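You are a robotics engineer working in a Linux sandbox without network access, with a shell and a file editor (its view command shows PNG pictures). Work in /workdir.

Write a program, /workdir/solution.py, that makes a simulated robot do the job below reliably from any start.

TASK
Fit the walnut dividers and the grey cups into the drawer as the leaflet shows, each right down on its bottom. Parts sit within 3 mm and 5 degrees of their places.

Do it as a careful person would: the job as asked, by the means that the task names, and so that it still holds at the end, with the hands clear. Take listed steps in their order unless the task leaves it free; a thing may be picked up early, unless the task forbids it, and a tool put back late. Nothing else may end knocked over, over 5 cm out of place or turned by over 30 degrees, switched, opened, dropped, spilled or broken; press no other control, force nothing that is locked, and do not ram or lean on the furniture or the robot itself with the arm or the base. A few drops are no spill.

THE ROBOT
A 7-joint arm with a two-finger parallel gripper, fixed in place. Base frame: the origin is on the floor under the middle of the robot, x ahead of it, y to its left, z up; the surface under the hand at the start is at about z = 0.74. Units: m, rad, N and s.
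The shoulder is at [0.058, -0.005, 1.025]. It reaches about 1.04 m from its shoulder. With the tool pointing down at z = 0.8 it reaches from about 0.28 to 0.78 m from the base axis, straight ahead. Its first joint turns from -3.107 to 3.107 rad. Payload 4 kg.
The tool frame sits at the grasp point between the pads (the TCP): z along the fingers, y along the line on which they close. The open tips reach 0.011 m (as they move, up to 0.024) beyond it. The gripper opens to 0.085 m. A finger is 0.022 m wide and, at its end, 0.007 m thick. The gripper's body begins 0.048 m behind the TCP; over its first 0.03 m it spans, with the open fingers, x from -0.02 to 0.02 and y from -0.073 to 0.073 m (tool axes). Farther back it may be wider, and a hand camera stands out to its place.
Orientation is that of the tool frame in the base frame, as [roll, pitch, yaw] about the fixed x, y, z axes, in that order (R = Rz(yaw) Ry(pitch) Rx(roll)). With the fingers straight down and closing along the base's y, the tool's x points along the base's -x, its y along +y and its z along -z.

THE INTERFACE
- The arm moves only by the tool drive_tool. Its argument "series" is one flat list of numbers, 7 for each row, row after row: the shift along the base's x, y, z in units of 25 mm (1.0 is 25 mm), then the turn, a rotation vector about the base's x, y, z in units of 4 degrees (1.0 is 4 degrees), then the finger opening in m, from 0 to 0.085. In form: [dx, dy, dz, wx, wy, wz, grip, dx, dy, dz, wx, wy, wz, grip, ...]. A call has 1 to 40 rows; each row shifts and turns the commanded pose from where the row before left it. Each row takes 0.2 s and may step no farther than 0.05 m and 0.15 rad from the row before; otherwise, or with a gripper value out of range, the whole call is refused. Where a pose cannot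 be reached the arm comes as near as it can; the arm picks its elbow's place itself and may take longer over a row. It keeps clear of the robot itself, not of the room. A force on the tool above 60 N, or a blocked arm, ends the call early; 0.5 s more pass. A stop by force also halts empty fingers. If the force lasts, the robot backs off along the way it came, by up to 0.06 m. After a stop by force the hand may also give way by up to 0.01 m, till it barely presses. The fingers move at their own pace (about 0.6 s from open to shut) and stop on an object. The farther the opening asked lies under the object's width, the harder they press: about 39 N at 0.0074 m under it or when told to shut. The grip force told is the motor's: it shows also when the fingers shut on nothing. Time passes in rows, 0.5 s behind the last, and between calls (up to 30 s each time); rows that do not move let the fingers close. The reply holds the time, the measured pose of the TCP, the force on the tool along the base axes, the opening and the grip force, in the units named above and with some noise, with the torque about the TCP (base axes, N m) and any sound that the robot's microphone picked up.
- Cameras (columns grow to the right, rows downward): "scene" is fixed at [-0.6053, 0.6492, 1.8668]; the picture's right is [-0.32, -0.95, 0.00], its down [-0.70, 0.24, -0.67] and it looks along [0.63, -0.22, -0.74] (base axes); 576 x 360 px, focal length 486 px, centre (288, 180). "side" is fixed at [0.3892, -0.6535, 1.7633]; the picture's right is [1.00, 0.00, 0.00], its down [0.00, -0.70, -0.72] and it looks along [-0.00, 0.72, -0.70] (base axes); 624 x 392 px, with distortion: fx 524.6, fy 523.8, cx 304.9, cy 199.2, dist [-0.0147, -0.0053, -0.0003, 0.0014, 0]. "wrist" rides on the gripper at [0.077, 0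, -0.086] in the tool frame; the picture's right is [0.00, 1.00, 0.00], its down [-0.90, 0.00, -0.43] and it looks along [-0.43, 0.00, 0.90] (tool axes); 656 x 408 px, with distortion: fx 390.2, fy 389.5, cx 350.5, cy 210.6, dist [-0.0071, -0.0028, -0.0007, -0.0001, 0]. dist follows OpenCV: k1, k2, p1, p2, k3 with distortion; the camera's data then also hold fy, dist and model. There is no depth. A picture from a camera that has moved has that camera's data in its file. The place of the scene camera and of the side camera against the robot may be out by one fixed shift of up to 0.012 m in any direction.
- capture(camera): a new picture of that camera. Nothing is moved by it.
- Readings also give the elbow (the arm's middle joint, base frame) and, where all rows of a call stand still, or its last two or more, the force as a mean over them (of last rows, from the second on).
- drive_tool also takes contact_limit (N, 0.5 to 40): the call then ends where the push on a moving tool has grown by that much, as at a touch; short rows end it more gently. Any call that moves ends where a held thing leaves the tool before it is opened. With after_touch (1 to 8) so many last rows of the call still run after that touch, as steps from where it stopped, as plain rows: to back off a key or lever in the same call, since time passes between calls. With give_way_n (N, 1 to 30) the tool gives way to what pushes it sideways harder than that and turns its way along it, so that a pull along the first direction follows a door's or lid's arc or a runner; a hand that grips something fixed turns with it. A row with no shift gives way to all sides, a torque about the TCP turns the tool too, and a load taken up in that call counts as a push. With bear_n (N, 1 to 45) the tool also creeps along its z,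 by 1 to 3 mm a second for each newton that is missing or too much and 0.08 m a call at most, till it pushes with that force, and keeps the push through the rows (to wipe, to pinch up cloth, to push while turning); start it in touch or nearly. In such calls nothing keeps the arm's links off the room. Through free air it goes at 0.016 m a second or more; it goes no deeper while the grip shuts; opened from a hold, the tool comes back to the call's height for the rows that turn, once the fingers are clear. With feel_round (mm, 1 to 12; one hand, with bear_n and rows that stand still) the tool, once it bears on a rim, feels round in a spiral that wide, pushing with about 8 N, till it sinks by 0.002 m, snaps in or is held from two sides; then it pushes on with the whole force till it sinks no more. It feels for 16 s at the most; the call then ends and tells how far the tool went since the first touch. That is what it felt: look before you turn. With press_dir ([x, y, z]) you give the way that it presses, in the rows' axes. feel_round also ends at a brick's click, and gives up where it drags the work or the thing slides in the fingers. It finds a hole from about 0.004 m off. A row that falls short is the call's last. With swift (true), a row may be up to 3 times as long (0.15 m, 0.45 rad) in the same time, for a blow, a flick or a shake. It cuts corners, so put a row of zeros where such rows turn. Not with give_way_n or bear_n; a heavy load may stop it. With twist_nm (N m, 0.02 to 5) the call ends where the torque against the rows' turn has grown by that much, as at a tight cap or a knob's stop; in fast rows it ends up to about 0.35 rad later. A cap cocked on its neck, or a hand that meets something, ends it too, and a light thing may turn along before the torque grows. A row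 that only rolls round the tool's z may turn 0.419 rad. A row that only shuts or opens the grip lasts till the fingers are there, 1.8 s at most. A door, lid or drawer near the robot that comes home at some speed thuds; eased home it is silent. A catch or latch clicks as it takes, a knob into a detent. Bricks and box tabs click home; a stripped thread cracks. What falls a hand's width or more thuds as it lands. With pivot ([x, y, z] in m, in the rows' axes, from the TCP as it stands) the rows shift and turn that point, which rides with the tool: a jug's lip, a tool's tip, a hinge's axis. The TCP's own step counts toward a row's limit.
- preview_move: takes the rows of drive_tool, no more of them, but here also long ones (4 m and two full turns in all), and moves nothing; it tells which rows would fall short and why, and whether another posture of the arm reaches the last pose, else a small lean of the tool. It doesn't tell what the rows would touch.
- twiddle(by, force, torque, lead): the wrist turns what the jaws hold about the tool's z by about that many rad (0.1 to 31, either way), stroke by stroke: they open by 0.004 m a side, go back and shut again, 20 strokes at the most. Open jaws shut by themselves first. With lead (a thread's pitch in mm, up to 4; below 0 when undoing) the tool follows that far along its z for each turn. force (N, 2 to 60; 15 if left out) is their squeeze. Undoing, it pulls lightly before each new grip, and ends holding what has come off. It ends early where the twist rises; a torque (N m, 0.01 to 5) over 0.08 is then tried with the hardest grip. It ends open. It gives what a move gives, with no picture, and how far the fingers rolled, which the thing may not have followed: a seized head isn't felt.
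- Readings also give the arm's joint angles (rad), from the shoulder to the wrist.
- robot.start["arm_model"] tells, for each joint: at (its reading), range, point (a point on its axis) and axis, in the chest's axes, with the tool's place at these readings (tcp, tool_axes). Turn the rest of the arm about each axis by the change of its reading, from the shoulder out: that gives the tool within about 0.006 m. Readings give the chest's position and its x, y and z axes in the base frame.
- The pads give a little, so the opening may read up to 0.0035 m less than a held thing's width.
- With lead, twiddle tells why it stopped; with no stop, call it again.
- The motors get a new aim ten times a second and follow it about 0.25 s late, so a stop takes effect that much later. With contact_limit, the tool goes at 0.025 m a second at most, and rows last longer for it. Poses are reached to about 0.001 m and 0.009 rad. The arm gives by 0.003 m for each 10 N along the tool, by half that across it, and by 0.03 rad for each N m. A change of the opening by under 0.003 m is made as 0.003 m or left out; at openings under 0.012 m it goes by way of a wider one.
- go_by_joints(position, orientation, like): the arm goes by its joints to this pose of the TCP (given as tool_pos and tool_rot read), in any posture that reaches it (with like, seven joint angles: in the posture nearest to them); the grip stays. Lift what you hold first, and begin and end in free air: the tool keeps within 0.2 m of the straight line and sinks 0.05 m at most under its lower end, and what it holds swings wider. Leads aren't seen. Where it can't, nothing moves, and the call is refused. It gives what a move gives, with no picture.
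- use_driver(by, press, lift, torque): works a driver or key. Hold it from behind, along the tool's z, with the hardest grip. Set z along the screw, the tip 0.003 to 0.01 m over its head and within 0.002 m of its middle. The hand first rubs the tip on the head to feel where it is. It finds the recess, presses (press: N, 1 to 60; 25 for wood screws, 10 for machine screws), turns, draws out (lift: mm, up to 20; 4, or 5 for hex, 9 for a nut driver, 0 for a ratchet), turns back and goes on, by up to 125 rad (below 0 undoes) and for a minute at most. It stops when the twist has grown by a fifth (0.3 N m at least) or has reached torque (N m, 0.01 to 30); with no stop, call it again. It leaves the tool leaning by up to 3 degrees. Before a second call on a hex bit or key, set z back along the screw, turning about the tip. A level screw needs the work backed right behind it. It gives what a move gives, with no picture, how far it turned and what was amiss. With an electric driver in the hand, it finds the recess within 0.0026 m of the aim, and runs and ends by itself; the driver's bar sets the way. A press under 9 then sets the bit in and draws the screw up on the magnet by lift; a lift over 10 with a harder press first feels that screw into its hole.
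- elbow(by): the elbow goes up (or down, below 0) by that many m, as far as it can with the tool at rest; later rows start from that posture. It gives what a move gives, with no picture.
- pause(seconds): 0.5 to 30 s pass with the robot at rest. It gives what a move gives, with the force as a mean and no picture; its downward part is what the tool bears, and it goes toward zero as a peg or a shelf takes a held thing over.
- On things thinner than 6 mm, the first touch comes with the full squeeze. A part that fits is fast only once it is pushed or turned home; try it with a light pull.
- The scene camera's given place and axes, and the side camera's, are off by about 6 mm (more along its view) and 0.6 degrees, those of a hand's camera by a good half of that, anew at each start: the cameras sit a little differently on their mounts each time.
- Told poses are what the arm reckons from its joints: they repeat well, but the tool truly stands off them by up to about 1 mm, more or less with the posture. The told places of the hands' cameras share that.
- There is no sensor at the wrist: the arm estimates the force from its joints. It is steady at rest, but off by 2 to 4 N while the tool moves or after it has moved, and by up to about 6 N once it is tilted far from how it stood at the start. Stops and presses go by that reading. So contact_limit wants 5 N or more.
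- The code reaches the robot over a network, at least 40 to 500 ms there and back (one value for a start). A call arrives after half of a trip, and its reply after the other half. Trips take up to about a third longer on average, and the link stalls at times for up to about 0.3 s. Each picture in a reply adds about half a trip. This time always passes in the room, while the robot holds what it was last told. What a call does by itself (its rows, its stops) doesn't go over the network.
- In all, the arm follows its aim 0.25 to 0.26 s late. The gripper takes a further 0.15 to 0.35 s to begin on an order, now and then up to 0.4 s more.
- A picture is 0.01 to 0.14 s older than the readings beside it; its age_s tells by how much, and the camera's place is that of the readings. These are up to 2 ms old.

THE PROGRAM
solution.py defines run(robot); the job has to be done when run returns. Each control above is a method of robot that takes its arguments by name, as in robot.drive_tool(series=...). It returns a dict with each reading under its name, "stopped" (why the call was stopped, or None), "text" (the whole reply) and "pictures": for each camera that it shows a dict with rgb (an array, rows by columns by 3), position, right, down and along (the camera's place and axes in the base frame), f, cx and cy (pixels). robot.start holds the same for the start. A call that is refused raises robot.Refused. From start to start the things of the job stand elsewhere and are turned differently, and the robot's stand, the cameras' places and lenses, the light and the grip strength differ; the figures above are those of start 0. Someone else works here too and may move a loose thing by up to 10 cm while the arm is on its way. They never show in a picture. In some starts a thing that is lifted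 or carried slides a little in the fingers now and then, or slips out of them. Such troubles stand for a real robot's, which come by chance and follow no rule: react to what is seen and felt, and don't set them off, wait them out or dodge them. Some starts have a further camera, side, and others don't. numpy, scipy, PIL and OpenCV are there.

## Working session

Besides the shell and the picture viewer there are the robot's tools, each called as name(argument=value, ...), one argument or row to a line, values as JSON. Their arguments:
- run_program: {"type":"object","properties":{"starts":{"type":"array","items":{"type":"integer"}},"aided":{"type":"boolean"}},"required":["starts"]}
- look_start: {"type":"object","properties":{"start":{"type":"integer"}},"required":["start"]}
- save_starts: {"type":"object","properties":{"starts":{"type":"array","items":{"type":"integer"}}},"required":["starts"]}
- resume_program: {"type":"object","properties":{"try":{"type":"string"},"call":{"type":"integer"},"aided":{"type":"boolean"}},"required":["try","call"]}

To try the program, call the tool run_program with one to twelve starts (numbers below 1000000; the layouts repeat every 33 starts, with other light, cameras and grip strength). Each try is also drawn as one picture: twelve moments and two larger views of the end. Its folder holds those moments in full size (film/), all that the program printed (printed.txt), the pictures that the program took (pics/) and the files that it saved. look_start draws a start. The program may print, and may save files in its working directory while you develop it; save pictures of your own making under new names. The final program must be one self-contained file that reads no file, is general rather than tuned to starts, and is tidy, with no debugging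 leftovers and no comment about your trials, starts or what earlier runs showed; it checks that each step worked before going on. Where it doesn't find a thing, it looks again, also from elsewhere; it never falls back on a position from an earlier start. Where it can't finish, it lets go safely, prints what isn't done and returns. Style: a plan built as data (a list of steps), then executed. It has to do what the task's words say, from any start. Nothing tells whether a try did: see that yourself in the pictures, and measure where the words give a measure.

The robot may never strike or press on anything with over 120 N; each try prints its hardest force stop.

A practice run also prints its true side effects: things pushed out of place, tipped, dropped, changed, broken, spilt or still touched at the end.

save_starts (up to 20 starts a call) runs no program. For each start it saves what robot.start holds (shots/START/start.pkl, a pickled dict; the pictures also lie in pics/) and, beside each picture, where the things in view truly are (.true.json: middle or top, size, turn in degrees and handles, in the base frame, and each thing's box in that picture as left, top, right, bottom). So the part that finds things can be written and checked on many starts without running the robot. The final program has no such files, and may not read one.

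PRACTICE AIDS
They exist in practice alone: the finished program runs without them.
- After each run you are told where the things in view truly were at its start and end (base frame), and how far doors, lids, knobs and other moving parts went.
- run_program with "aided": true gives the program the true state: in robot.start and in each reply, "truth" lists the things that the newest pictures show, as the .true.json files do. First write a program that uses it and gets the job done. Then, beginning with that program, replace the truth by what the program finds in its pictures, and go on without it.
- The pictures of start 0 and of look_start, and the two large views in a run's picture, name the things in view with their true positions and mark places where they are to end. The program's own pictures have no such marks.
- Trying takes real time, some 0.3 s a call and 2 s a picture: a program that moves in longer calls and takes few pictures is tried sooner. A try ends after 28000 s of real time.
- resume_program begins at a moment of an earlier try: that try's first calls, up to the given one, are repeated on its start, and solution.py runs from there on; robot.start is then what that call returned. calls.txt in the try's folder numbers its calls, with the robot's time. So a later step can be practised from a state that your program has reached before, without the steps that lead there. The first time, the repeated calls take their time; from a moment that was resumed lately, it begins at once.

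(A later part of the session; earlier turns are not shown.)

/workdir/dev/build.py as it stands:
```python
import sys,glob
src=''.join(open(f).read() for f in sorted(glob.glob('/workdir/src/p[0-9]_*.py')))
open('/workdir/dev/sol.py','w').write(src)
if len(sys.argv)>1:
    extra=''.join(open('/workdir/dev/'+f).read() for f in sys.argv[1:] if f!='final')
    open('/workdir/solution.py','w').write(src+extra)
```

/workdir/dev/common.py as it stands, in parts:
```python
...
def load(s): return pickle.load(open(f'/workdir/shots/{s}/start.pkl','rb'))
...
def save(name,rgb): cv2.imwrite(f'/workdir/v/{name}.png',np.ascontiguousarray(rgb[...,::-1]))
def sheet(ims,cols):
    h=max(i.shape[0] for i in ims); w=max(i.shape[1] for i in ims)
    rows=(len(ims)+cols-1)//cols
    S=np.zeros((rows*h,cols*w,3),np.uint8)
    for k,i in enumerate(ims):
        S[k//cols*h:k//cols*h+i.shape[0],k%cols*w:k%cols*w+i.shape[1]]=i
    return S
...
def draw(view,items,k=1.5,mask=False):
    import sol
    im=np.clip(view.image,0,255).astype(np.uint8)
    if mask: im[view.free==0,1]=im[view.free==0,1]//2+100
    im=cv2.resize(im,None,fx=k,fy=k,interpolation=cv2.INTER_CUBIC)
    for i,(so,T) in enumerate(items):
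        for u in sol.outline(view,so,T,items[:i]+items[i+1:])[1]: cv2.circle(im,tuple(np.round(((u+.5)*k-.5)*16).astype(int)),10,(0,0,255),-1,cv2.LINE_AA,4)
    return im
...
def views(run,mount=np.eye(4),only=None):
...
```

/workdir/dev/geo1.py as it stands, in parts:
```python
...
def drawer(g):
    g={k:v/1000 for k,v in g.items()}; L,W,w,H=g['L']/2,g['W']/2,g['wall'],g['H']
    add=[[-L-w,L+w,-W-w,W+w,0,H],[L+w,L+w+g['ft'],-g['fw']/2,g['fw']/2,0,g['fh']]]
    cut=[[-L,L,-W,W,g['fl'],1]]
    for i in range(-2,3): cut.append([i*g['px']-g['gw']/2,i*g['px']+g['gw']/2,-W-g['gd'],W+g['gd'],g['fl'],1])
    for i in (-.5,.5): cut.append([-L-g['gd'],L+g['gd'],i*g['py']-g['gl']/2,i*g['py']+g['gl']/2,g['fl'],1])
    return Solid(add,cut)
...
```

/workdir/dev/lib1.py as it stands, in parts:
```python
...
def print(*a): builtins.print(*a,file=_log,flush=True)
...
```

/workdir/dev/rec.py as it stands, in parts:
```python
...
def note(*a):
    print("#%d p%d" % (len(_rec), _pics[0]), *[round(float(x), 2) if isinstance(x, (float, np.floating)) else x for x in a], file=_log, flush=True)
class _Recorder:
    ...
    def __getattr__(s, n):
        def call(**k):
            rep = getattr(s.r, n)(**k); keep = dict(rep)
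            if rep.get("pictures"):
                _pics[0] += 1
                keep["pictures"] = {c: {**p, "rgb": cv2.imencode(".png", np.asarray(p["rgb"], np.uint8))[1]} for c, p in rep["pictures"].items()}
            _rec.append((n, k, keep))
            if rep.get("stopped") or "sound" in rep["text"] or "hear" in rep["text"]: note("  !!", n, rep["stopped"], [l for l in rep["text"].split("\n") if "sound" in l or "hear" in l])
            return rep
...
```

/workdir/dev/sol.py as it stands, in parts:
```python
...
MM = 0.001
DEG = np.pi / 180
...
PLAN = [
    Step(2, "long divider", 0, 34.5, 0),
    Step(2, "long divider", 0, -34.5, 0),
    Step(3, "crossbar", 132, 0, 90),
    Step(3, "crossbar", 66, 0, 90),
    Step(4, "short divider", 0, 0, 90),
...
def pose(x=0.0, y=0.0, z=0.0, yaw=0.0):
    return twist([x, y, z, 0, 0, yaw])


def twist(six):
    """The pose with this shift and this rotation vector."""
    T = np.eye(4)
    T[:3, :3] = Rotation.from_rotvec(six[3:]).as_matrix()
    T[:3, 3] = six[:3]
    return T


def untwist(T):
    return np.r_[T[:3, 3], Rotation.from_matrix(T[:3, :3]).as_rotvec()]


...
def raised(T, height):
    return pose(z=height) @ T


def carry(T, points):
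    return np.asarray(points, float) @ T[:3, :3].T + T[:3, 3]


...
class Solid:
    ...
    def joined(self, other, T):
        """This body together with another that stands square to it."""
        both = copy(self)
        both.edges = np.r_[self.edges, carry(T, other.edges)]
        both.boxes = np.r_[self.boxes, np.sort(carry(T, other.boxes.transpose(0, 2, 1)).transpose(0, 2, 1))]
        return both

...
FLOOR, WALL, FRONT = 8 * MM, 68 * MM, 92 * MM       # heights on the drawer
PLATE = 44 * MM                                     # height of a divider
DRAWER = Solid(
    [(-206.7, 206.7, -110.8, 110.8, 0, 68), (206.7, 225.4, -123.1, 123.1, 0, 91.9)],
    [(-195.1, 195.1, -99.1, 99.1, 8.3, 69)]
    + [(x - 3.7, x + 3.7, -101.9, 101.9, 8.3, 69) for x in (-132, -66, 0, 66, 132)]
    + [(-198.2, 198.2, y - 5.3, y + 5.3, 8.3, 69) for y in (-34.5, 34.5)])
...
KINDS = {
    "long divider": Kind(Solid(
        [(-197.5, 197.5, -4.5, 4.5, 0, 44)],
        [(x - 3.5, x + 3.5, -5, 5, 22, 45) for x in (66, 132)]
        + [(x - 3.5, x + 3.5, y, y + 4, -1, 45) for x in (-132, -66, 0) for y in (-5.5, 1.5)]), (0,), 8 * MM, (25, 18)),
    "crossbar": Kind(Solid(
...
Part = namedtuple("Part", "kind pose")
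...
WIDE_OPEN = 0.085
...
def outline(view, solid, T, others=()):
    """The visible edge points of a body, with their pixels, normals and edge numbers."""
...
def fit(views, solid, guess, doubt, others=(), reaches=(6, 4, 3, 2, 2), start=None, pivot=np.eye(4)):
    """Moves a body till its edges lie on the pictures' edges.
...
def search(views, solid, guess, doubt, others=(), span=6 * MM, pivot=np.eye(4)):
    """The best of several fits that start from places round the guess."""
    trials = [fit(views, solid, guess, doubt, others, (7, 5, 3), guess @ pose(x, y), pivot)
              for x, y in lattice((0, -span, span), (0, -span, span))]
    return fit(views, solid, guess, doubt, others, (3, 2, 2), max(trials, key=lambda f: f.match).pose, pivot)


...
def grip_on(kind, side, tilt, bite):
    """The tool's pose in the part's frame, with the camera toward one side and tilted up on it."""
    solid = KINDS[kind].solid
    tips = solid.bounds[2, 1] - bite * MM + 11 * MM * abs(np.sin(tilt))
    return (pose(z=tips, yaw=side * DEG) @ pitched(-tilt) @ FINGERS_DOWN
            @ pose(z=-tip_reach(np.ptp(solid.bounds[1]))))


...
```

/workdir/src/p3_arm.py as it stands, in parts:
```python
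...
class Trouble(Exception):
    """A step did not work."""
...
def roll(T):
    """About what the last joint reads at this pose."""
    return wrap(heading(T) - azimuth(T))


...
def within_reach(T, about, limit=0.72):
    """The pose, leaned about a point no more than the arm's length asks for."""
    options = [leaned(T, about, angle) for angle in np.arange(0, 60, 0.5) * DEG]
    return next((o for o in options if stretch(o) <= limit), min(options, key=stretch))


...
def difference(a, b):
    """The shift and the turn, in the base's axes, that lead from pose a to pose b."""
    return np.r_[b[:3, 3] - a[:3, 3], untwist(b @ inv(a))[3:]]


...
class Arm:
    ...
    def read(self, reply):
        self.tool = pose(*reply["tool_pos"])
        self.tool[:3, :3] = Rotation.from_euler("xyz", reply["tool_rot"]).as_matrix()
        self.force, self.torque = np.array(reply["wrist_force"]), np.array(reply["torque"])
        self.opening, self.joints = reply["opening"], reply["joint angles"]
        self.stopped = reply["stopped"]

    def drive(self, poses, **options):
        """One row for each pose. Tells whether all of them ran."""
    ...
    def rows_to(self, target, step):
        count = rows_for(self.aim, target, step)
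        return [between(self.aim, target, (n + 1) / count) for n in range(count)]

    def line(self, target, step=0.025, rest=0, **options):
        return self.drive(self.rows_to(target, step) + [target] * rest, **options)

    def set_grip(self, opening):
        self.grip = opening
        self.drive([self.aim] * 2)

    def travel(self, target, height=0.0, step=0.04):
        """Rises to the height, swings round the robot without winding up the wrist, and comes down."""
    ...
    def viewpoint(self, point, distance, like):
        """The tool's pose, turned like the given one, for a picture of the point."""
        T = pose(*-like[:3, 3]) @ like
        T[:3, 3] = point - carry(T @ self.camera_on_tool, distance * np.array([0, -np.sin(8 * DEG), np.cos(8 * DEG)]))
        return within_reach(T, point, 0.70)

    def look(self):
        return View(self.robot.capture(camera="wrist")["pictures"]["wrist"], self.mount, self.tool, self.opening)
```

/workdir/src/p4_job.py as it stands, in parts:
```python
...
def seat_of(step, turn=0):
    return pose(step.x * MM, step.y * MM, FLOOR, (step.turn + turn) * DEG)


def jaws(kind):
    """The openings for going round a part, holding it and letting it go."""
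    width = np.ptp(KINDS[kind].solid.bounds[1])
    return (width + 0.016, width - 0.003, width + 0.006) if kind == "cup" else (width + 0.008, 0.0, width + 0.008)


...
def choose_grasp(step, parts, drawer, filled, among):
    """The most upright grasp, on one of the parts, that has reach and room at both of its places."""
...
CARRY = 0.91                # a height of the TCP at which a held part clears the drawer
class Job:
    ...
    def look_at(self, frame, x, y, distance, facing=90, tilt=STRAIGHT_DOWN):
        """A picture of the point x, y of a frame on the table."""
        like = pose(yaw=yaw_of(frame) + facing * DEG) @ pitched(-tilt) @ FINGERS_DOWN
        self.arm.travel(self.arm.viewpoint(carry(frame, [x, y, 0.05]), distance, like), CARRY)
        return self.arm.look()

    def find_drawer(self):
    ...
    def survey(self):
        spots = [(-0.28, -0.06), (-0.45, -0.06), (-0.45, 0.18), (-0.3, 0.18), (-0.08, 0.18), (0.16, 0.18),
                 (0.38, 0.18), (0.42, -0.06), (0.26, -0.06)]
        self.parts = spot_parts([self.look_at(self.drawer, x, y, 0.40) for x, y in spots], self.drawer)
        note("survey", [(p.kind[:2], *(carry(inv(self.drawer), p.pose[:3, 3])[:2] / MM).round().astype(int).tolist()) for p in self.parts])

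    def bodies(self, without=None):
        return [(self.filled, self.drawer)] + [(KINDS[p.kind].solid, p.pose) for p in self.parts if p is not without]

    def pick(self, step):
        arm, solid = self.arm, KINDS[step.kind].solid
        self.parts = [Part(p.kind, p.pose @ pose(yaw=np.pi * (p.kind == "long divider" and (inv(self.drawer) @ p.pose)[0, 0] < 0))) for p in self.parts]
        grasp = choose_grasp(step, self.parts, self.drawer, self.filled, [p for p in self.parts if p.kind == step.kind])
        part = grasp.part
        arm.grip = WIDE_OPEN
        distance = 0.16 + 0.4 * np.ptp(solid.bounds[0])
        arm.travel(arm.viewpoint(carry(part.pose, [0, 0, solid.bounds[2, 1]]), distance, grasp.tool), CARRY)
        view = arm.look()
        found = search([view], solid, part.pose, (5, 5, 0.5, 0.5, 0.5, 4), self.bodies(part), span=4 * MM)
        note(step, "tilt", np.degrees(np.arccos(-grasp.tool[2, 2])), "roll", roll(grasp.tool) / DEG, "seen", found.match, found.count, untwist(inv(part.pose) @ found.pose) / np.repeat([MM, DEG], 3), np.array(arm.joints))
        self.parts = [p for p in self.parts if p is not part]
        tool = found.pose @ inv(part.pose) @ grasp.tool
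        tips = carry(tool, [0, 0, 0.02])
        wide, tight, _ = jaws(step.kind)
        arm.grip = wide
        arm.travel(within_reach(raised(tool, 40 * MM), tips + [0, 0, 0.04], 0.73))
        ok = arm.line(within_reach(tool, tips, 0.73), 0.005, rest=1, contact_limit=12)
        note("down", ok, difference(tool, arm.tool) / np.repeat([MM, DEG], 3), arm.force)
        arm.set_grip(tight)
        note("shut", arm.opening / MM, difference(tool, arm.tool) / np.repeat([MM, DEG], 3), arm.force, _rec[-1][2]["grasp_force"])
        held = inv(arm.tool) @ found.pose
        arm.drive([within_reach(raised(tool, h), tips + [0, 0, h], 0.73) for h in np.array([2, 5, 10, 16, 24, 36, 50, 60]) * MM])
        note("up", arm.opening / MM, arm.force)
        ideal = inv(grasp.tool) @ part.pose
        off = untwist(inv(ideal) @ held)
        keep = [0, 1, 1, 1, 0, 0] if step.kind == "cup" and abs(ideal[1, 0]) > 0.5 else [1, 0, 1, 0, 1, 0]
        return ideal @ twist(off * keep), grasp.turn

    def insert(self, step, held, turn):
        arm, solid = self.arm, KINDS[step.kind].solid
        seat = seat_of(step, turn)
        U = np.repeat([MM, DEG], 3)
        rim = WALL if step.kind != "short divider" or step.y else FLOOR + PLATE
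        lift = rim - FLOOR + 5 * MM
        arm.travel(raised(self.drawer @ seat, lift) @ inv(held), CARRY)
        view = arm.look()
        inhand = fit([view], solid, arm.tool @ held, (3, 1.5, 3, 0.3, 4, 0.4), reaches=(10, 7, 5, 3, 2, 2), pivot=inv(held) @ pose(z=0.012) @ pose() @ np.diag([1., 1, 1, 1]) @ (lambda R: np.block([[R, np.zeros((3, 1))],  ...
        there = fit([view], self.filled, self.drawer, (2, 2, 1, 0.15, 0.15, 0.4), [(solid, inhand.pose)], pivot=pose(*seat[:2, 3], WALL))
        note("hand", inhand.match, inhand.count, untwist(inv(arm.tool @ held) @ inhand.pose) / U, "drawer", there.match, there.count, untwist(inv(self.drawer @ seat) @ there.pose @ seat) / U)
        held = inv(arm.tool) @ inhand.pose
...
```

```bash
cd /workdir/dev; python3 -c "
from common import *
D=pickle.load(open('/workdir/runs/007_start4/D.pkl','rb'))
for tag,cols in (('x',(0,1)),('z',(2,0,1)),('w',(5,)),('ud',(0,1,5)),('ww',(5,)),('w2',(5,)),('cl',(2,0,1)),('gw',(1,5))):
    d=[x for x in D if x[0]==tag]
    print(tag,'cmd',np.array([x[1][cols[0]] for x in d])[:30].round(2).tolist())
    for c in cols: print('   ',c,np.array([x[2][c] for x in d])[:30].round(2).tolist())
print([round(b[3]-a[3],1) for a,b in zip(D,D[1:])][::12])
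"
```

```text
x cmd [0.2, 0.4, 0.6, 0.8, 1.0, 1.2, 1.4, 1.6, 1.8, 2.0, 2.2, 2.4, 2.6, 2.8, 3.0, 3.2, 3.4, 3.6, 3.8, 4.0, 4.2, 4.4, 4.6, 4.8, 5.0, 5.2, 5.4, 5.6, 5.8, 6.0]
    0 [0.0, 0.0, 0.7, 0.7, 0.6, 0.7, 0.6, 2.0, 1.7, 1.6, 1.6, 1.6, 3.0, 3.0, 3.0, 3.0, 3.0, 3.7, 3.7, 3.7, 3.7, 3.7, 3.7, 4.5, 4.6, 4.5, 5.6, 5.5, 5.5, 5.8]
    1 [0.1, 0.0, 0.5, 0.4, 0.4, 0.4, 0.4, 0.1, 0.4, 0.4, 0.4, 0.4, -0.1, 0.0, -0.1, 0.0, 0.0, 0.5, 0.4, 0.4, 0.4, 0.4, 0.4, 0.1, 0.1, 0.1, 0.8, 0.7, 0.7, -0.2]
z cmd [-0.3, -0.6, -0.9, -1.2, -1.5, -1.8, -2.1, -2.4, -2.7, -3.0, -3.3, -3.6, -3.9, -4.2, -4.5, -4.8, -5.1, -5.4, -5.7, -6.0, -6.3, -6.6, -6.9, -7.2, -7.5, -7.8, -8.1, -8.4, -8.7, -9.0]
    2 [0.4, -0.6, -0.5, -0.5, -1.7, -1.6, -1.6, -2.6, -2.5, -2.5, -2.5, -3.7, -3.6, -3.6, -4.7, -4.6, -4.6, -5.7, -5.6, -5.6, -5.6, -6.7, -6.6, -6.6, -7.7, -7.7, -7.7, -8.7, -8.7, -8.7]
    0 [7.9, 7.9, 8.0, 8.0, 7.9, 8.0, 8.0, 7.8, 7.9, 7.9, 7.9, 7.7, 7.8, 7.7, 7.8, 7.8, 7.8, 7.6, 7.5, 7.5, 7.5, 7.9, 7.9, 7.9, 7.8, 7.8, 7.8, 8.1, 8.0, 8.0]
    1 [8.1, 8.0, 8.0, 8.0, 8.1, 8.1, 8.1, 8.0, 8.0, 8.0, 8.0, 8.3, 8.3, 8.3, 8.3, 8.3, 8.2, 8.1, 8.1, 8.1, 8.1, 8.3, 8.3, 8.3, 8.3, 8.2, 8.2, 8.1, 8.1, 8.1]
w cmd [0.1, 0.2, 0.3, 0.4, 0.5, 0.6, 0.7, 0.8, 0.9, 1.0, 1.1, 1.2, 1.3, 1.4, 1.5, 1.6, 1.7, 1.8, 1.9, 2.0, 2.1, 2.2, 2.3, 2.4, 2.5, 2.6, 2.7, 2.8, 2.9, 3.0]
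    5 [-0.17, -0.17, -0.17, 0.29, 0.29, 0.29, 0.29, 0.29, 0.8, 0.8, 0.8, 0.8, 0.8, 1.32, 1.32, 1.32, 1.32, 1.32, 1.78, 1.78, 1.78, 1.78, 1.78, 2.29, 2.29, 2.29, 2.29, 2.29, 2.81, 2.81]
ud cmd [8.0, 8.0, 8.0, 8.0, 8.0, 8.0, 8.0, 8.0, 8.0, 8.0, 8.0, 8.0, 8.0, 8.0, 8.0, 8.0]
    0 [7.4, 8.0, 7.6, 8.2, 7.2, 8.0, 7.6, 8.1, 7.4, 8.1, 7.5, 8.1, 7.7, 8.3, 7.6, 7.9]
    1 [8.3, 8.3, 8.2, 8.1, 8.1, 8.0, 8.1, 8.3, 8.2, 8.2, 8.2, 8.2, 8.1, 8.1, 8.3, 8.2]
    5 [2.81, 2.81, 2.81, 2.81, 2.81, 2.81, 2.81, 2.81, 2.81, 2.81, 2.81, 2.81, 2.81, 2.81, 2.81, 2.81]
ww cmd [1.0, 3.0, 1.0, 3.0, 1.0, 3.0, 1.0, 3.0, 1.0, 3.0, 1.0, 3.0, 1.0, 3.0, 1.0, 3.0]
    5 [0.69, 2.81, 0.69, 2.81, 0.69, 2.81, 0.92, 2.69, 0.8, 2.69, 0.8, 2.87, 0.97, 2.46, 0.97, 2.52]
w2 cmd [1.0, 3.05, 1.05, 3.1, 1.1, 3.15, 1.15, 3.2, 1.2, 3.25, 1.25, 3.3, 1.3, 3.35, 1.35, 3.4, 1.4, 3.45, 1.45, 3.5, 1.5, 3.55, 1.55, 3.6, 1.6, 3.65, 1.65, 3.7, 1.7, 3.75]
    5 [0.97, 2.81, 0.92, 2.81, 0.69, 2.81, 0.97, 2.81, 0.8, 3.09, 1.2, 2.98, 1.09, 3.04, 1.09, 2.92, 1.2, 3.09, 1.38, 3.09, 1.38, 3.21, 1.38, 3.38, 1.38, 3.21, 1.49, 3.38, 1.49, 3.38]
cl cmd [-10.0, -11.0, -12.0, -13.0, -14.0, -15.0, -16.0, -17.0, -18.0, -19.0, -20.0, -21.0, -22.0, -23.0, -24.0]
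    2 [-9.6, -10.6, -11.7, -12.7, -13.8, -14.7, -15.8, -16.9, -18.0, -19.0, -19.9, -20.9, -22.3, -23.0, -24.1]
    0 [7.9, 8.1, 8.1, 8.0, 7.9, 8.0, 8.1, 8.1, 7.7, 8.0, 7.9, 7.8, 7.7, 8.0, 7.9]
    1 [8.1, 8.4, 8.4, 8.3, 8.4, 8.2, 8.2, 8.3, 8.3, 8.4, 8.3, 8.1, 8.2, 8.2, 8.1]
gw cmd [8.2, 8.4, 8.6, 8.8, 9.0, 9.2, 9.4, 9.6, 9.8, 10.0]
    1 [8.1, 8.1, 8.1, 9.0, 8.9, 9.4, 9.4, 9.3, 10.4, 10.3]
    5 [3.38, 3.9, 3.9, 3.9, 3.9, 3.9, 4.41, 4.41, 4.41, 4.41]
[1.0, 1.0, 1.0, 1.0, 1.0, 1.0, 1.0, 1.0, 1.0, 1.0, 1.0, 1.0, 1.0, 1.0, 1.0, 1.0, 0.9, 1.0, 1.1, 1.0, 1.0, 1.0]
```

```bash
cd /workdir/dev; python3 build.py; cat > t8.py <<'E'
from common import *
from sol import *
m=twist(np.array([4.74,-0.22,0.03,-1.18,-2.42,6.6])*MM); d=twist(np.array([414.63,54.88,739.87,-0.74,-0.2,-1571.36])*MM)
v=views(12,m,only=[16])[15]
so=KINDS['long divider'].solid
for side in (0,180):
    T=v.tool@inv(grip_on('long divider',side,0,25))
    if (inv(d)@T)[0,0]>0: break
f=fit([v],so,T,(3,1.5,3,.3,4,.4),reaches=(10,7,5,3,2,2),pivot=pose(z=.032))
print(side,f.match,untwist(inv(T)@f.pose)/np.repeat([MM,DEG],3))
save('a',sheet([v.rgb,draw(v,[(so,f.pose),(DRAWER,d)],1)],2))
E
python3 t8.py
```

```text
180 0.8803418803418803 [ 1.71 -1.12 -0.38 -0.26 -0.93  0.01]
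```

View /workdir/v/a.png

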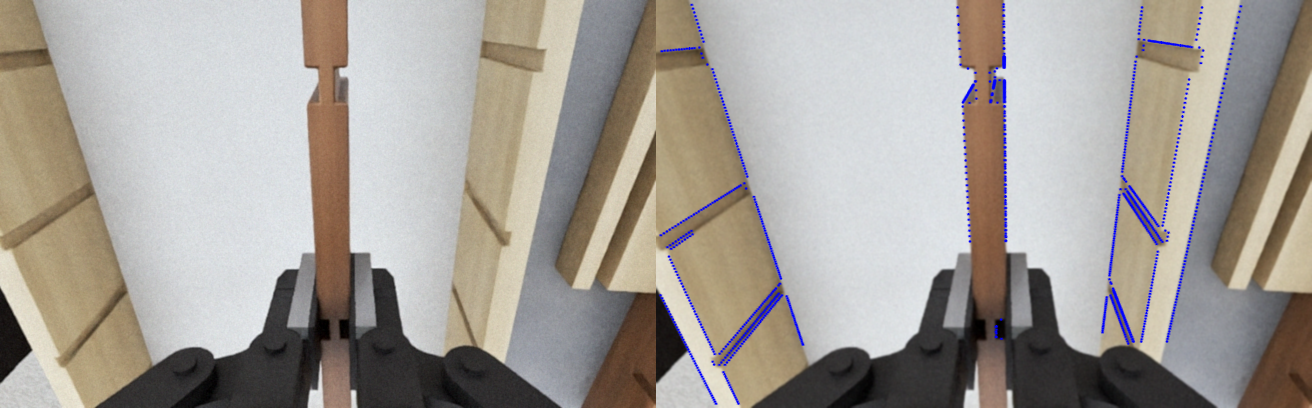

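```bash
cd /workdir/src; python3 - <<'E'
s=open('p4_job.py').read()
a=s.index("    def pick(self")
s=s[:a]+'''    def pick(self, step):
        arm, solid = self.arm, KINDS[step.kind].solid
        self.parts = [Part(p.kind, p.pose @ pose(yaw=np.pi * (p.kind == "long divider" and (inv(self.drawer) @ p.pose)[0, 0] < 0))) for p in self.parts]
        grasp = choose_grasp(step, self.parts, self.drawer, self.filled, [p for p in self.parts if p.kind == step.kind])
        part = grasp.part
        arm.grip = WIDE_OPEN
        distance = 0.16 + 0.4 * np.ptp(solid.bounds[0])
        arm.travel(arm.viewpoint(carry(part.pose, [0, 0, solid.bounds[2, 1]]), distance, grasp.tool), CARRY)
        view = arm.look()
        found = search([view], solid, part.pose, (5, 5, 0.3, 0.1, 0.1, 4), self.bodies(part), span=4 * MM)
        note(step, "tilt", np.degrees(np.arccos(-grasp.tool[2, 2])), "roll", roll(grasp.tool) / DEG, "seen", found.match, found.count, untwist(inv(part.pose) @ found.pose) / U, np.array(arm.joints))
        if found.match < 0.5:
            raise Trouble("not seen")
        self.parts = [p for p in self.parts if p is not part]
        grip = inv(part.pose) @ grasp.tool
        tool = found.pose @ grip
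        tips = carry(tool, [0, 0, 0.02])
        over = lambda height: within_reach(raised(tool, height), tips + [0, 0, height], 0.73)
        arm.grip, tight, _ = jaws(step.kind)
        arm.travel(over(36 * MM))
        if not arm.line(over(0), 0.005, contact_limit=10):
            raise Trouble("touched")
        note("down", difference(tool, arm.tool) / U, arm.force)
        arm.set_grip(tight)
        note("shut", arm.opening / MM, difference(tool, arm.tool) / U, arm.force, _rec[-1][2]["grasp_force"])
        off = untwist(inv(grip) @ inv(found.pose) @ arm.tool)
        held = inv(grip @ twist(off * [1, 0, 1, 0, 1, 0]))
        self.in_hand(arm.look(), solid, held)
        arm.drive([over(h * MM) for h in (2, 5, 10, 16, 24, 36, 50, 60)])
        note("up", arm.opening / MM, arm.force)
        return held, grasp.turn

    def in_hand(self, view, solid, held):
        found = fit([view], solid, view.tool @ held, (3, 1.5, 3, 0.15, 4, 0.3), reaches=(10, 7, 5, 3, 2, 2),
                    pivot=inv(held) @ pose(z=0.012))
        note("   hand", found.match, found.count, untwist(inv(view.tool @ held) @ found.pose) / U)
        return inv(view.tool) @ found.pose

    def line_up(self, goal, held, half):
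        arm = self.arm
        target = goal @ inv(held)
        for n in range(10):
            if n == 0:
                arm.line(target)
            off = untwist(inv(goal) @ arm.tool @ held)
            skew = abs(off[5]) * half
            note("   settle", off / U)
            if abs(off[0]) < 0.45 * MM and abs(off[1]) < 0.5 * MM and skew < 0.45 * MM:
                return
            target = pose(*(goal[:3, :3] @ (off[:3] * [-0.7, -0.7, 0]))) @ target
            if skew >= 0.45 * MM:
                about = lambda angle: pose(*target[:3, 3], angle) @ pose(*-target[:3, 3]) @ target
                target = about(-0.5 * off[5])
                arm.drive([about((-1) ** n * 2 * DEG), target])
            else:
                arm.drive([target])

    def insert(self, step, held, turn):
        arm, solid = self.arm, KINDS[step.kind].solid
        seat = seat_of(step, turn)
        catches = {"long divider": [WALL], "crossbar": [WALL, FLOOR + PLATE / 2]}.get(
            step.kind, [WALL, FLOOR + PLATE] if step.y or step.kind == "cup" else [FLOOR + PLATE])
        over = lambda height: raised(self.drawer @ seat, height - FLOOR)
        arm.travel(over(catches[0] + 4 * MM) @ inv(held), CARRY)
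        for attempt in range(5):
            view = arm.look()
            held = self.in_hand(view, solid, held)
            there = fit([view], self.filled, self.drawer, (2, 2, 0.5, 0.05, 0.05, 0.3), [(solid, arm.tool @ held)], pivot=pose(*seat[:2, 3], WALL))
            note("   drawer", there.match, there.count, untwist(inv(self.drawer @ seat) @ there.pose @ seat) / U)
            self.drawer = there.pose
            error = lambda: untwist(inv(over(FLOOR)) @ arm.tool @ held) / U
            self.line_up(over(catches[0] + 4 * MM), held, solid.bounds[0, 1])
            top, start = arm.aim, (arm.tool @ held)[2, 3] - self.drawer[2, 3]
            at = lambda height, aside=0: pose(*(aside * over(0)[:3, 1])) @ raised(top, height - start)
            good = True
            for catch in catches:
                rows = arm.rows_to(at(catch + 2 * MM), 5 * MM)
                swing = (1 + 0.3 * attempt) * MM
                rows += [at(catch + (1.5 - 0.5 * n) * MM, swing * (1, 1, -1, -1)[n % 4]) for n in range(12)] + [at(catch - 5 * MM)]
                ok = arm.drive(rows, contact_limit=8)
                note("   enter", ok, error() - [0, 0, (catch - 5 * MM - FLOOR) / MM, 0, 0, 0], arm.force, arm.torque)
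                now = self.in_hand(arm.look(), solid, held)
                tipped = untwist(inv(held) @ now)[4] * solid.bounds[0, 1]
                if not ok or abs(tipped) > 2.5 * MM:
                    good = False
                    break
            if good:
                ok = arm.drive(arm.rows_to(at(FLOOR + 3 * MM), 5 * MM) + [at(FLOOR + h * MM) for h in (2, 1, 0, -1, -2, -3)], contact_limit=7)
                note("   lower", ok, error(), arm.force, arm.torque)
                self.in_hand(arm.look(), solid, held)
                if error()[2] < 2:
                    break
            arm.line(at(catches[0] + 4 * MM), 0.01)
        else:
            raise Trouble("not in")
        arm.set_grip(jaws(step.kind)[2])
        note("   open", error(), arm.force)
        arm.line(raised(arm.aim, 0.05))
        self.filled = self.filled.joined(solid, seat)


U = np.repeat([MM, DEG], 3)


def run(robot):
    job = Job(robot)
    job.find_drawer()
    job.survey()
    for step in PLAN:
        job.insert(step, *job.pick(step))
    job.arm.grip = WIDE_OPEN
    job.look_at(job.drawer, 0, 0, 0.36)
'''
open('p4_job.py','w').write(s)
E
cd ../dev; sed -i 's/note("  !!", n, rep\["stopped"\],/note("  !!", n, (rep["stopped"] or "").split(";")[0][:90],/' rec.py; python3 build.py rec.py
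```

```text
(no output)
```

run_program(
  starts=[4],
)

```text
start 4: the program crashed; ended at 210 s after 139 calls; force stops 0; side effects: tidy long1 is still touched; picture: runs/013_start4/film.png
truly, at the start (base frame, m): long divider middle [0.601, 0.073, 0.77], turned -95.0 degrees; long divider middle [0.641, 0.07, 0.77], turned -95.0 degrees; notched crossbar middle [0.475, 0.348, 0.77], turned -96.0 degrees; notched crossbar middle [0.47, 0.307, 0.77], turned -96.0 degrees; short divider middle [0.381, -0.248, 0.77], turned -98.0 degrees; short divider middle [0.374, -0.293, 0.77], turned -98.0 degrees; short divider middle [0.368, -0.337, 0.77], turned -98.0 degrees; short divider middle [0.534, -0.247, 0.77], turned -125.0 degrees; short divider middle [0.508, -0.283, 0.77], turned -125.0 degrees; short divider middle [0.481, -0.32, 0.77], turned -125.0 degrees; square cup middle [0.29, 0.34, 0.769], turned 12.0 degrees; square cup middle [0.475, 0.419, 0.769], turned 97.0 degrees; square cup middle [0.683, 0.335, 0.769], turned 71.0 degrees; grooved drawer middle [0.415, 0.045, 0.786], turned -90.0 degrees; wide slotted block middle [0.508, -0.283, 0.751], turned -125.0 degrees; wide slotted block middle [0.374, -0.293, 0.751], turned -98.0 degrees
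truly, at the end (base frame, m): long divider middle [0.45, 0.055, 0.771], turned -90.0 degrees; long divider middle [0.381, 0.056, 0.835], turned -90.0 degrees; notched crossbar middle [0.475, 0.348, 0.77], turned -96.0 degrees; notched crossbar middle [0.47, 0.307, 0.77], turned -96.0 degrees; short divider middle [0.381, -0.248, 0.77], turned -98.0 degrees; short divider middle [0.374, -0.293, 0.77], turned -98.0 degrees; short divider middle [0.368, -0.337, 0.77], turned -98.0 degrees; short divider middle [0.534, -0.247, 0.77], turned -125.0 degrees; short divider middle [0.508, -0.283, 0.77], turned -125.0 degrees; short divider middle [0.481, -0.32, 0.77], turned -125.0 degrees; square cup middle [0.29, 0.34, 0.769], turned 12.0 degrees; square cup middle [0.475, 0.419, 0.769], turned 97.0 degrees; square cup middle [0.683, 0.335, 0.769], turned 71.0 degrees; grooved drawer middle [0.415, 0.045, 0.786], turned -90.0 degrees; long slotted block middle [0.617, 0.072, 0.751], turned -5.0 degrees; narrow slotted block middle [0.473, 0.327, 0.751], turned -96.0 degrees
Traceback (most recent call last):
  File "solution.py", line 842, in run
    try: _run(_Recorder(robot))
         ~~~~^^^^^^^^^^^^^^^^^^
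  File "solution.py", line 816, in run
    job.insert(step, *job.pick(step))
    ~~~~~~~~~~^^^^^^^^^^^^^^^^^^^^^^^
  File "solution.py", line 801, in insert
    raise Trouble("not in")
<run_path>.Trouble: not in
```

```bash
cd /workdir/runs/013_start4; cut -c1-200 log.txt | grep -v -e ' up ' -e ' down ' | head -120
```

```text
#13 p5 calib [(0.93, 1071), (0.92, 858), (0.92, 890), (0.94, 688), (0.93, 733)] [ 4.96  0.16 -0.01 -0.15 -2.91  7.43] [  414.56    54.75   739.95    -0.71    -0.03 -1572.74]
#31 p14 survey [('cr', -252, 55), ('lo', -18, 186), ('lo', -16, 224), ('sh', 301, 119), ('sh', 304, -32), ('sh', 337, 94), ('sh', 348, -39), ('sh', 372, 69), ('sh', 392, -45), ('cu', -366, 64), ('cu',
#33 p15 Step(panel=2, kind='long divider', x=0, y=34.5, turn=0) tilt 0.04 roll 77.77 seen 0.96 298 [ 1.86 -0.9  -0.06 -0.09  0.01  0.02] [0.17 0.61 0.01 1.13 0.   1.41 1.32]
#36 p15 shut 8.7 [-0.38  0.69 -0.68  0.02 -0.02  0.07] [0.  0.7 0.2] 29.8
#37 p16    hand 0.83 121 [ 0.23 -0.46 -0.36  0.39 -1.57 -0.01]
#40 p17    hand 0.76 111 [ 0.72 -0.52 -0.38  0.32 -2.45  0.01]
#40 p17    drawer 0.9 826 [-0.04 -0.06 -0.21 -0.02  0.18  0.05]
#41 p17    settle [-0.56 -0.67 -0.33  0.05 -0.22  0.2 ]
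#42 p17    settle [ 0.2  -0.02 -0.82  0.11 -0.16  0.15]
#43 p17    settle [-0.11 -0.22 -0.22  0.11 -0.16  0.09]
#44 p17    enter True [-0.15  0.13  0.18  0.11 -0.16  0.09] [ 0.3  0.5 -1.5] [-0.14  0.07  0.05]
#45 p18    hand 0.82 114 [-0.64 -0.52 -0.2  -0.24  0.74 -0.04]
#47 p19    hand 0.8 118 [-0.22 -0.13 -0.15 -0.09 -0.09  0.04]
#47 p19    drawer 0.9 829 [ 0.01  0.13  0.25 -0.08  0.1  -0.02]
#48 p19    settle [-0.07 -0.57 -0.52 -0.02 -0.3   0.16]
#49 p19    settle [-0.18 -0.33 -0.12  0.03 -0.3   0.04]
#50 p19    enter True [-0.72 -0.75 -0.22  0.03 -0.3   0.04] [ 1.1  1.1 -0.1] [-0.12  0.22 -0.01]
#51 p20    hand 0.77 117 [ 0.19 -0.17  0.23  0.09 -0.06  0.08]
#52 p20   !! drive_tool stopped in row 8: the force on the tool changed by as much as was asked []
#52 p20    lower False [-0.65 -0.8  29.38  0.03 -0.24  0.15] [ 0.7 -0.2  0.8] [-0.05  0.28  0.1 ]
#53 p21    hand 0.89 101 [-2.46  0.19 -0.48 -0.11  7.25  0.03]
#55 p22    hand 0.81 99 [-1.63 -0.07 -1.11 -0.01  7.03  0.07]
#55 p22    drawer 0.93 864 [ 0.33 -0.11 -0.16 -0.03 -0.01 -0.04]
#56 p22    settle [ 0.4   0.48 -0.55  0.15  0.15 -0.02]
#57 p22    enter True [-0.34  0.34  0.25  0.15  0.15  0.04] [ 0.  -0.4 -0.5] [ 0.14  0.16 -0.02]
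#58 p23    hand 0.81 94 [-0.4  -0.17  0.2   0.05  0.   -0.03]
#59 p23   !! drive_tool stopped in row 8: the force on the tool changed by as much as was asked []
#59 p23    lower False [ 0.93  0.91 27.55  0.15  0.21  0.04] [0.7 0.5 0.8] [-0.15  0.33 -0.09]
#60 p24    hand 0.93 84 [-1.99  0.02  0.25  0.18  5.94  0.04]
#62 p25    hand 0.93 116 [-0.93 -0.18 -0.38  0.28  5.68  0.07]
#62 p25    drawer 0.86 969 [-0.28  0.01 -0.11  0.06  0.04  0.03]
#63 p25    settle [-1.51 -0.44  0.31 -0.1  -0.16 -0.5 ]
#64 p25    settle [ 0.31  0.25 -0.38 -0.21 -0.16  0.1 ]
#65 p25    enter True [-0.26 -0.34  0.52 -0.21 -0.16  0.1 ] [0.4 0.7 0.1] [ 0.02  0.05 -0.16]
#66 p26    hand 0.94 201 [-3.19 -0.1   1.73 -0.66  1.77 -0.42]
#68 p27    hand 0.94 204 [-3.75 -0.11  1.97 -0.67  2.06 -0.37]
#68 p27    drawer 0.91 1036 [-0.29 -0.18  0.47 -0.01  0.   -0.  ]
#69 p27    settle [-0.84 -0.09  0.42 -0.2  -0.06 -0.25]
#70 p27    settle [-0.46  0.11  0.12 -0.08 -0.17 -0.23]
#71 p27    settle [ 0.07 -0.77 -0.38 -0.09 -0.06  0.17]
#72 p27    settle [-0.54  0.43  0.42 -0.09 -0.06  0.17]
#73 p27    settle [ 0.6  -0.49  0.62 -0.09 -0.11 -0.11]
#74 p27    settle [ 0.3   0.71  0.23 -0.09 -0.11 -0.11]
#75 p27    settle [-0.7   0.11  0.02 -0.09 -0.11 -0.11]
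#76 p27    settle [ 0.01 -0.99 -0.38 -0.09 -0.11 -0.11]
#77 p27    settle [ 0.42  0.71  0.72 -0.09  0.   -0.11]
#78 p27    settle [-0.6   0.21  0.02 -0.09 -0.11 -0.11]
#80 p27    enter True [ 0.43 -0.37  0.53 -0.2  -0.11 -0.14] [-0.3  1.1 -0.6] [-0.11 -0.06  0.  ]
#81 p28    hand 0.94 203 [ 0.18  0.17  0.01 -0.02 -0.37  0.08]
#82 p28   !! drive_tool stopped in row 17: the force on the tool changed by as much as was asked []
#82 p28    lower False [ 0.54  0.01  0.53 -0.09 -0.17 -0.11] [0.1 0.9 1.7] [0.03 0.13 0.1 ]
#83 p29    hand 0.87 110 [-0.06  0.48  0.05  0.18 -0.14  0.04]
#84 p29    open [ 0.54  0.01  0.53 -0.09 -0.17 -0.11] [0.3 0.7 1.6]
#87 p30 Step(panel=2, kind='long divider', x=0, y=-34.5, turn=0) tilt 0.04 roll 78.73 seen 0.92 169 [ 2.07 -0.83  0.01  0.    0.   -0.06] [ 0.14  0.71 -0.02  0.94  0.01  1.5   1.34]
#90 p30 shut 8.7 [-0.57  0.19 -0.53 -0.07  0.31 -0.22] [0.3 0.8 2.1] 29.8
#91 p31    hand 0.69 159 [-4.97 -0.02  0.67  0.02  4.07 -0.31]
#94 p32    hand 0.92 233 [-0.2  -0.76 -0.26 -0.27 -0.92 -0.11]
#94 p32    drawer 0.81 1061 [-0.01  0.23 -0.32  0.04  0.03 -0.12]
#95 p32    settle [-0.92  0.05  0.52 -0.2   0.05  0.01]
#96 p32    settle [ 0.77 -0.44 -0.07 -0.2  -0.06  0.01]
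#97 p32    settle [-1.03  0.25 -0.28 -0.2  -0.06  0.01]
#98 p32    settle [ 0.77 -0.64 -0.57 -0.2  -0.06  0.01]
#99 p32    settle [ 0.07  0.76 -0.68 -0.2  -0.06  0.01]
#100 p32    settle [ 0.57 -0.44 -0.38 -0.2  -0.06  0.01]
#101 p32    settle [-0.73  0.25 -0.38 -0.2  -0.06  0.01]
#102 p32    settle [-0.02  0.36 -0.78 -0.2   0.05  0.01]
#103 p32    enter True [ 0.07 -0.48 -0.38 -0.31 -0.06  0.02] [ 0.6  1.2 -1.1] [-0.16  0.09  0.06]
#104 p33    hand 0.86 236 [-0.11  0.65  1.08  0.03  0.07  0.17]
#105 p33   !! drive_tool stopped in row 6: the force on the tool changed by as much as was asked []
#105 p33    lower False [ 0.37  0.22 38.53 -0.2   0.05  0.01] [0.9 0.2 0.6] [0.   0.21 0.06]
#106 p34    hand 0.94 225 [-1.09 -0.27  0.09  0.    4.13  0.04]
#108 p35    hand 0.94 230 [-1.14  0.07 -0.07 -0.01  4.09  0.11]
#108 p35    drawer 0.85 1062 [ 0.35  0.26  0.17  0.01 -0.03  0.06]
#109 p35    settle [-0.5   0.33  0.05  0.15 -0.01 -0.04]
#110 p35    settle [ 0.12 -0.71  0.45  0.09  0.11  0.07]
#111 p35    settle [ 0.02 -0.51  0.65  0.09  0.11  0.07]
#112 p35    settle [-0.58  0.28  0.34  0.09  0.11  0.07]
#113 p35    settle [-0.58  0.18  0.34  0.09  0.11  0.07]
#114 p35    settle [ 1.26 -0.11  0.15  0.09  0.05  0.01]
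#115 p35    settle [-0.59  0.38  0.94  0.09  0.11  0.07]
#116 p35    settle [ 0.02 -0.41  0.45  0.09  0.11  0.07]
#117 p35    enter True [-0.95 -0.16  0.14  0.09  0.11  0.07] [ 0.8  2.  -1.1] [-0.26  0.13 -0.03]
#118 p36    hand 0.92 131 [ 0.38 -0.23 -0.07  0.22 -0.37 -0.03]
#119 p36   !! drive_tool stopped in row 6: the force on the tool changed by as much as was asked []
#119 p36    lower False [ 0.14 -0.04 36.85  0.09  0.11  0.07] [0.8 0.8 1.3] [-0.1   0.38  0.15]
#120 p37    hand 0.97 209 [-1.77 -0.2  -0.43  0.01  5.36 -0.09]
#122 p38    hand 0.96 205 [-1.92 -0.74 -0.34 -0.08  5.52 -0.07]
#122 p38    drawer 0.85 1126 [-0.32 -0.27 -0.1   0.01  0.02  0.01]
#123 p38    settle [-0.32 -0.3   0.13  0.01 -0.35 -0.12]
#124 p38    enter True [-0.17 -1.11 -0.38 -0.1  -0.12 -0.03] [ 0.  -0.5  0.8] [-0.05  0.03  0.04]
#125 p39    hand 0.88 94 [ 1.33  0.91  0.28  0.37 -1.1   0.4 ]
#127 p40    hand 0.88 89 [ 1.41  0.8  -0.07  0.32 -0.98  0.03]
#127 p40    drawer 0.86 1292 [ 0.17  0.2   0.02  0.04  0.   -0.  ]
#128 p40    settle [-0.37 -0.3  -0.74  0.29 -0.13 -0.09]
#129 p40    enter True [-0.67 -0.5   0.45  0.29 -0.13 -0.09] [-0.3  0.5 -0.8] [-0.04  0.01 -0.16]
#130 p41    hand 0.95 204 [-1.43 -0.5   1.07 -0.24  0.86 -0.08]
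#132 p42    hand 0.94 210 [-1.12 -0.22  0.8  -0.25  0.67 -0.02]
#132 p42    drawer 0.85 1258 [-0.04 -0.33  0.16  0.05  0.   -0.02]
#133 p42    settle [-0.46 -0.7  -0.46 -0.   -0.26 -0.21]
#134 p42    settle [ 0.33  1.1   0.34  0.11 -0.26  0.03]
#135 p42    settle [-0.06 -0.59 -0.16  0.11 -0.26  0.15]
#136 p42    settle [-0.2  -0.35 -0.56  0.06 -0.21 -0.09]
#137 p42    enter True [-0.    0.42 -0.26 -0.06 -0.21  0.01] [-0.4  1.  -0.7] [-0.2  -0.04  0.04]
#138 p43    hand 0.86 81 [ 1.63 -0.21 -0.56  0.48 -1.27  0.22]
#139 p43 Traceback (most recent call last):
  File "solution.py", line 842, in run
    try: _run(_Recorder(robot))
         ~~~~^^^^^^^^^^^^^^^^^^
  File "solution.py", line 816, in run
    job.insert(step, *job.pick(step))
    ~~~~~~~~~~^^^^^^^^^^^^^^^^^^^^^^^
  File "solution.py", line 801, in insert
    raise Trouble("not in")
<run_path>.Trouble: not in

#139 p43 real 284.07 cpu 8.69
```

```bash
cd /workdir/dev; python3 build.py; cat > t8.py <<'E'
from common import *
from sol import *
m=twist(np.array([4.96,0.16,-0.01,-0.15,-2.91,7.43])*MM); d=twist(np.array([414.56,54.75,739.95,-0.71,-0.03,-1572.74])*MM)
vs=views(13,m,only=[16,17,21,31,32])
so=KINDS['long divider'].solid; ims=[]
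for i in (16,17,21,32):
    v=vs[i-1]
    T=v.tool@inv(grip_on('long divider',180,0,25))
    f=fit([v],so,T,(3,1.5,1,.1,.05,.4),reaches=(10,7,5,3,2,2),pivot=pose(z=.032))
    print(f.match,untwist(inv(T)@f.pose)/np.repeat([MM,DEG],3))
    a=cv2.resize(v.rgb[:200,290:365],None,fx=4,fy=4,interpolation=cv2.INTER_CUBIC)
    if i!=21:
      for u in outline(v,so,f.pose)[1]: cv2.circle(a,tuple(np.round(((u+.5-[290,0])*4-.5)*16).astype(int)),14,(0,0,255),-1,cv2.LINE_AA,4)
    ims.append(a)
save('a',sheet(ims,4))
E
python3 t8.py
```

```text
0.7348484848484849 [-0.43 -0.56  0.41  0.22 -0.02 -0.17]
0.8461538461538461 [-0.4  -0.84  0.17 -0.2  -0.02 -0.22]
0.7991071428571429 [ 1.09 -0.75  4.1  -0.29  0.01 -0.07]
0.9279661016949152 [-0.69 -0.77 -0.82 -0.23 -0.01 -0.13]
```

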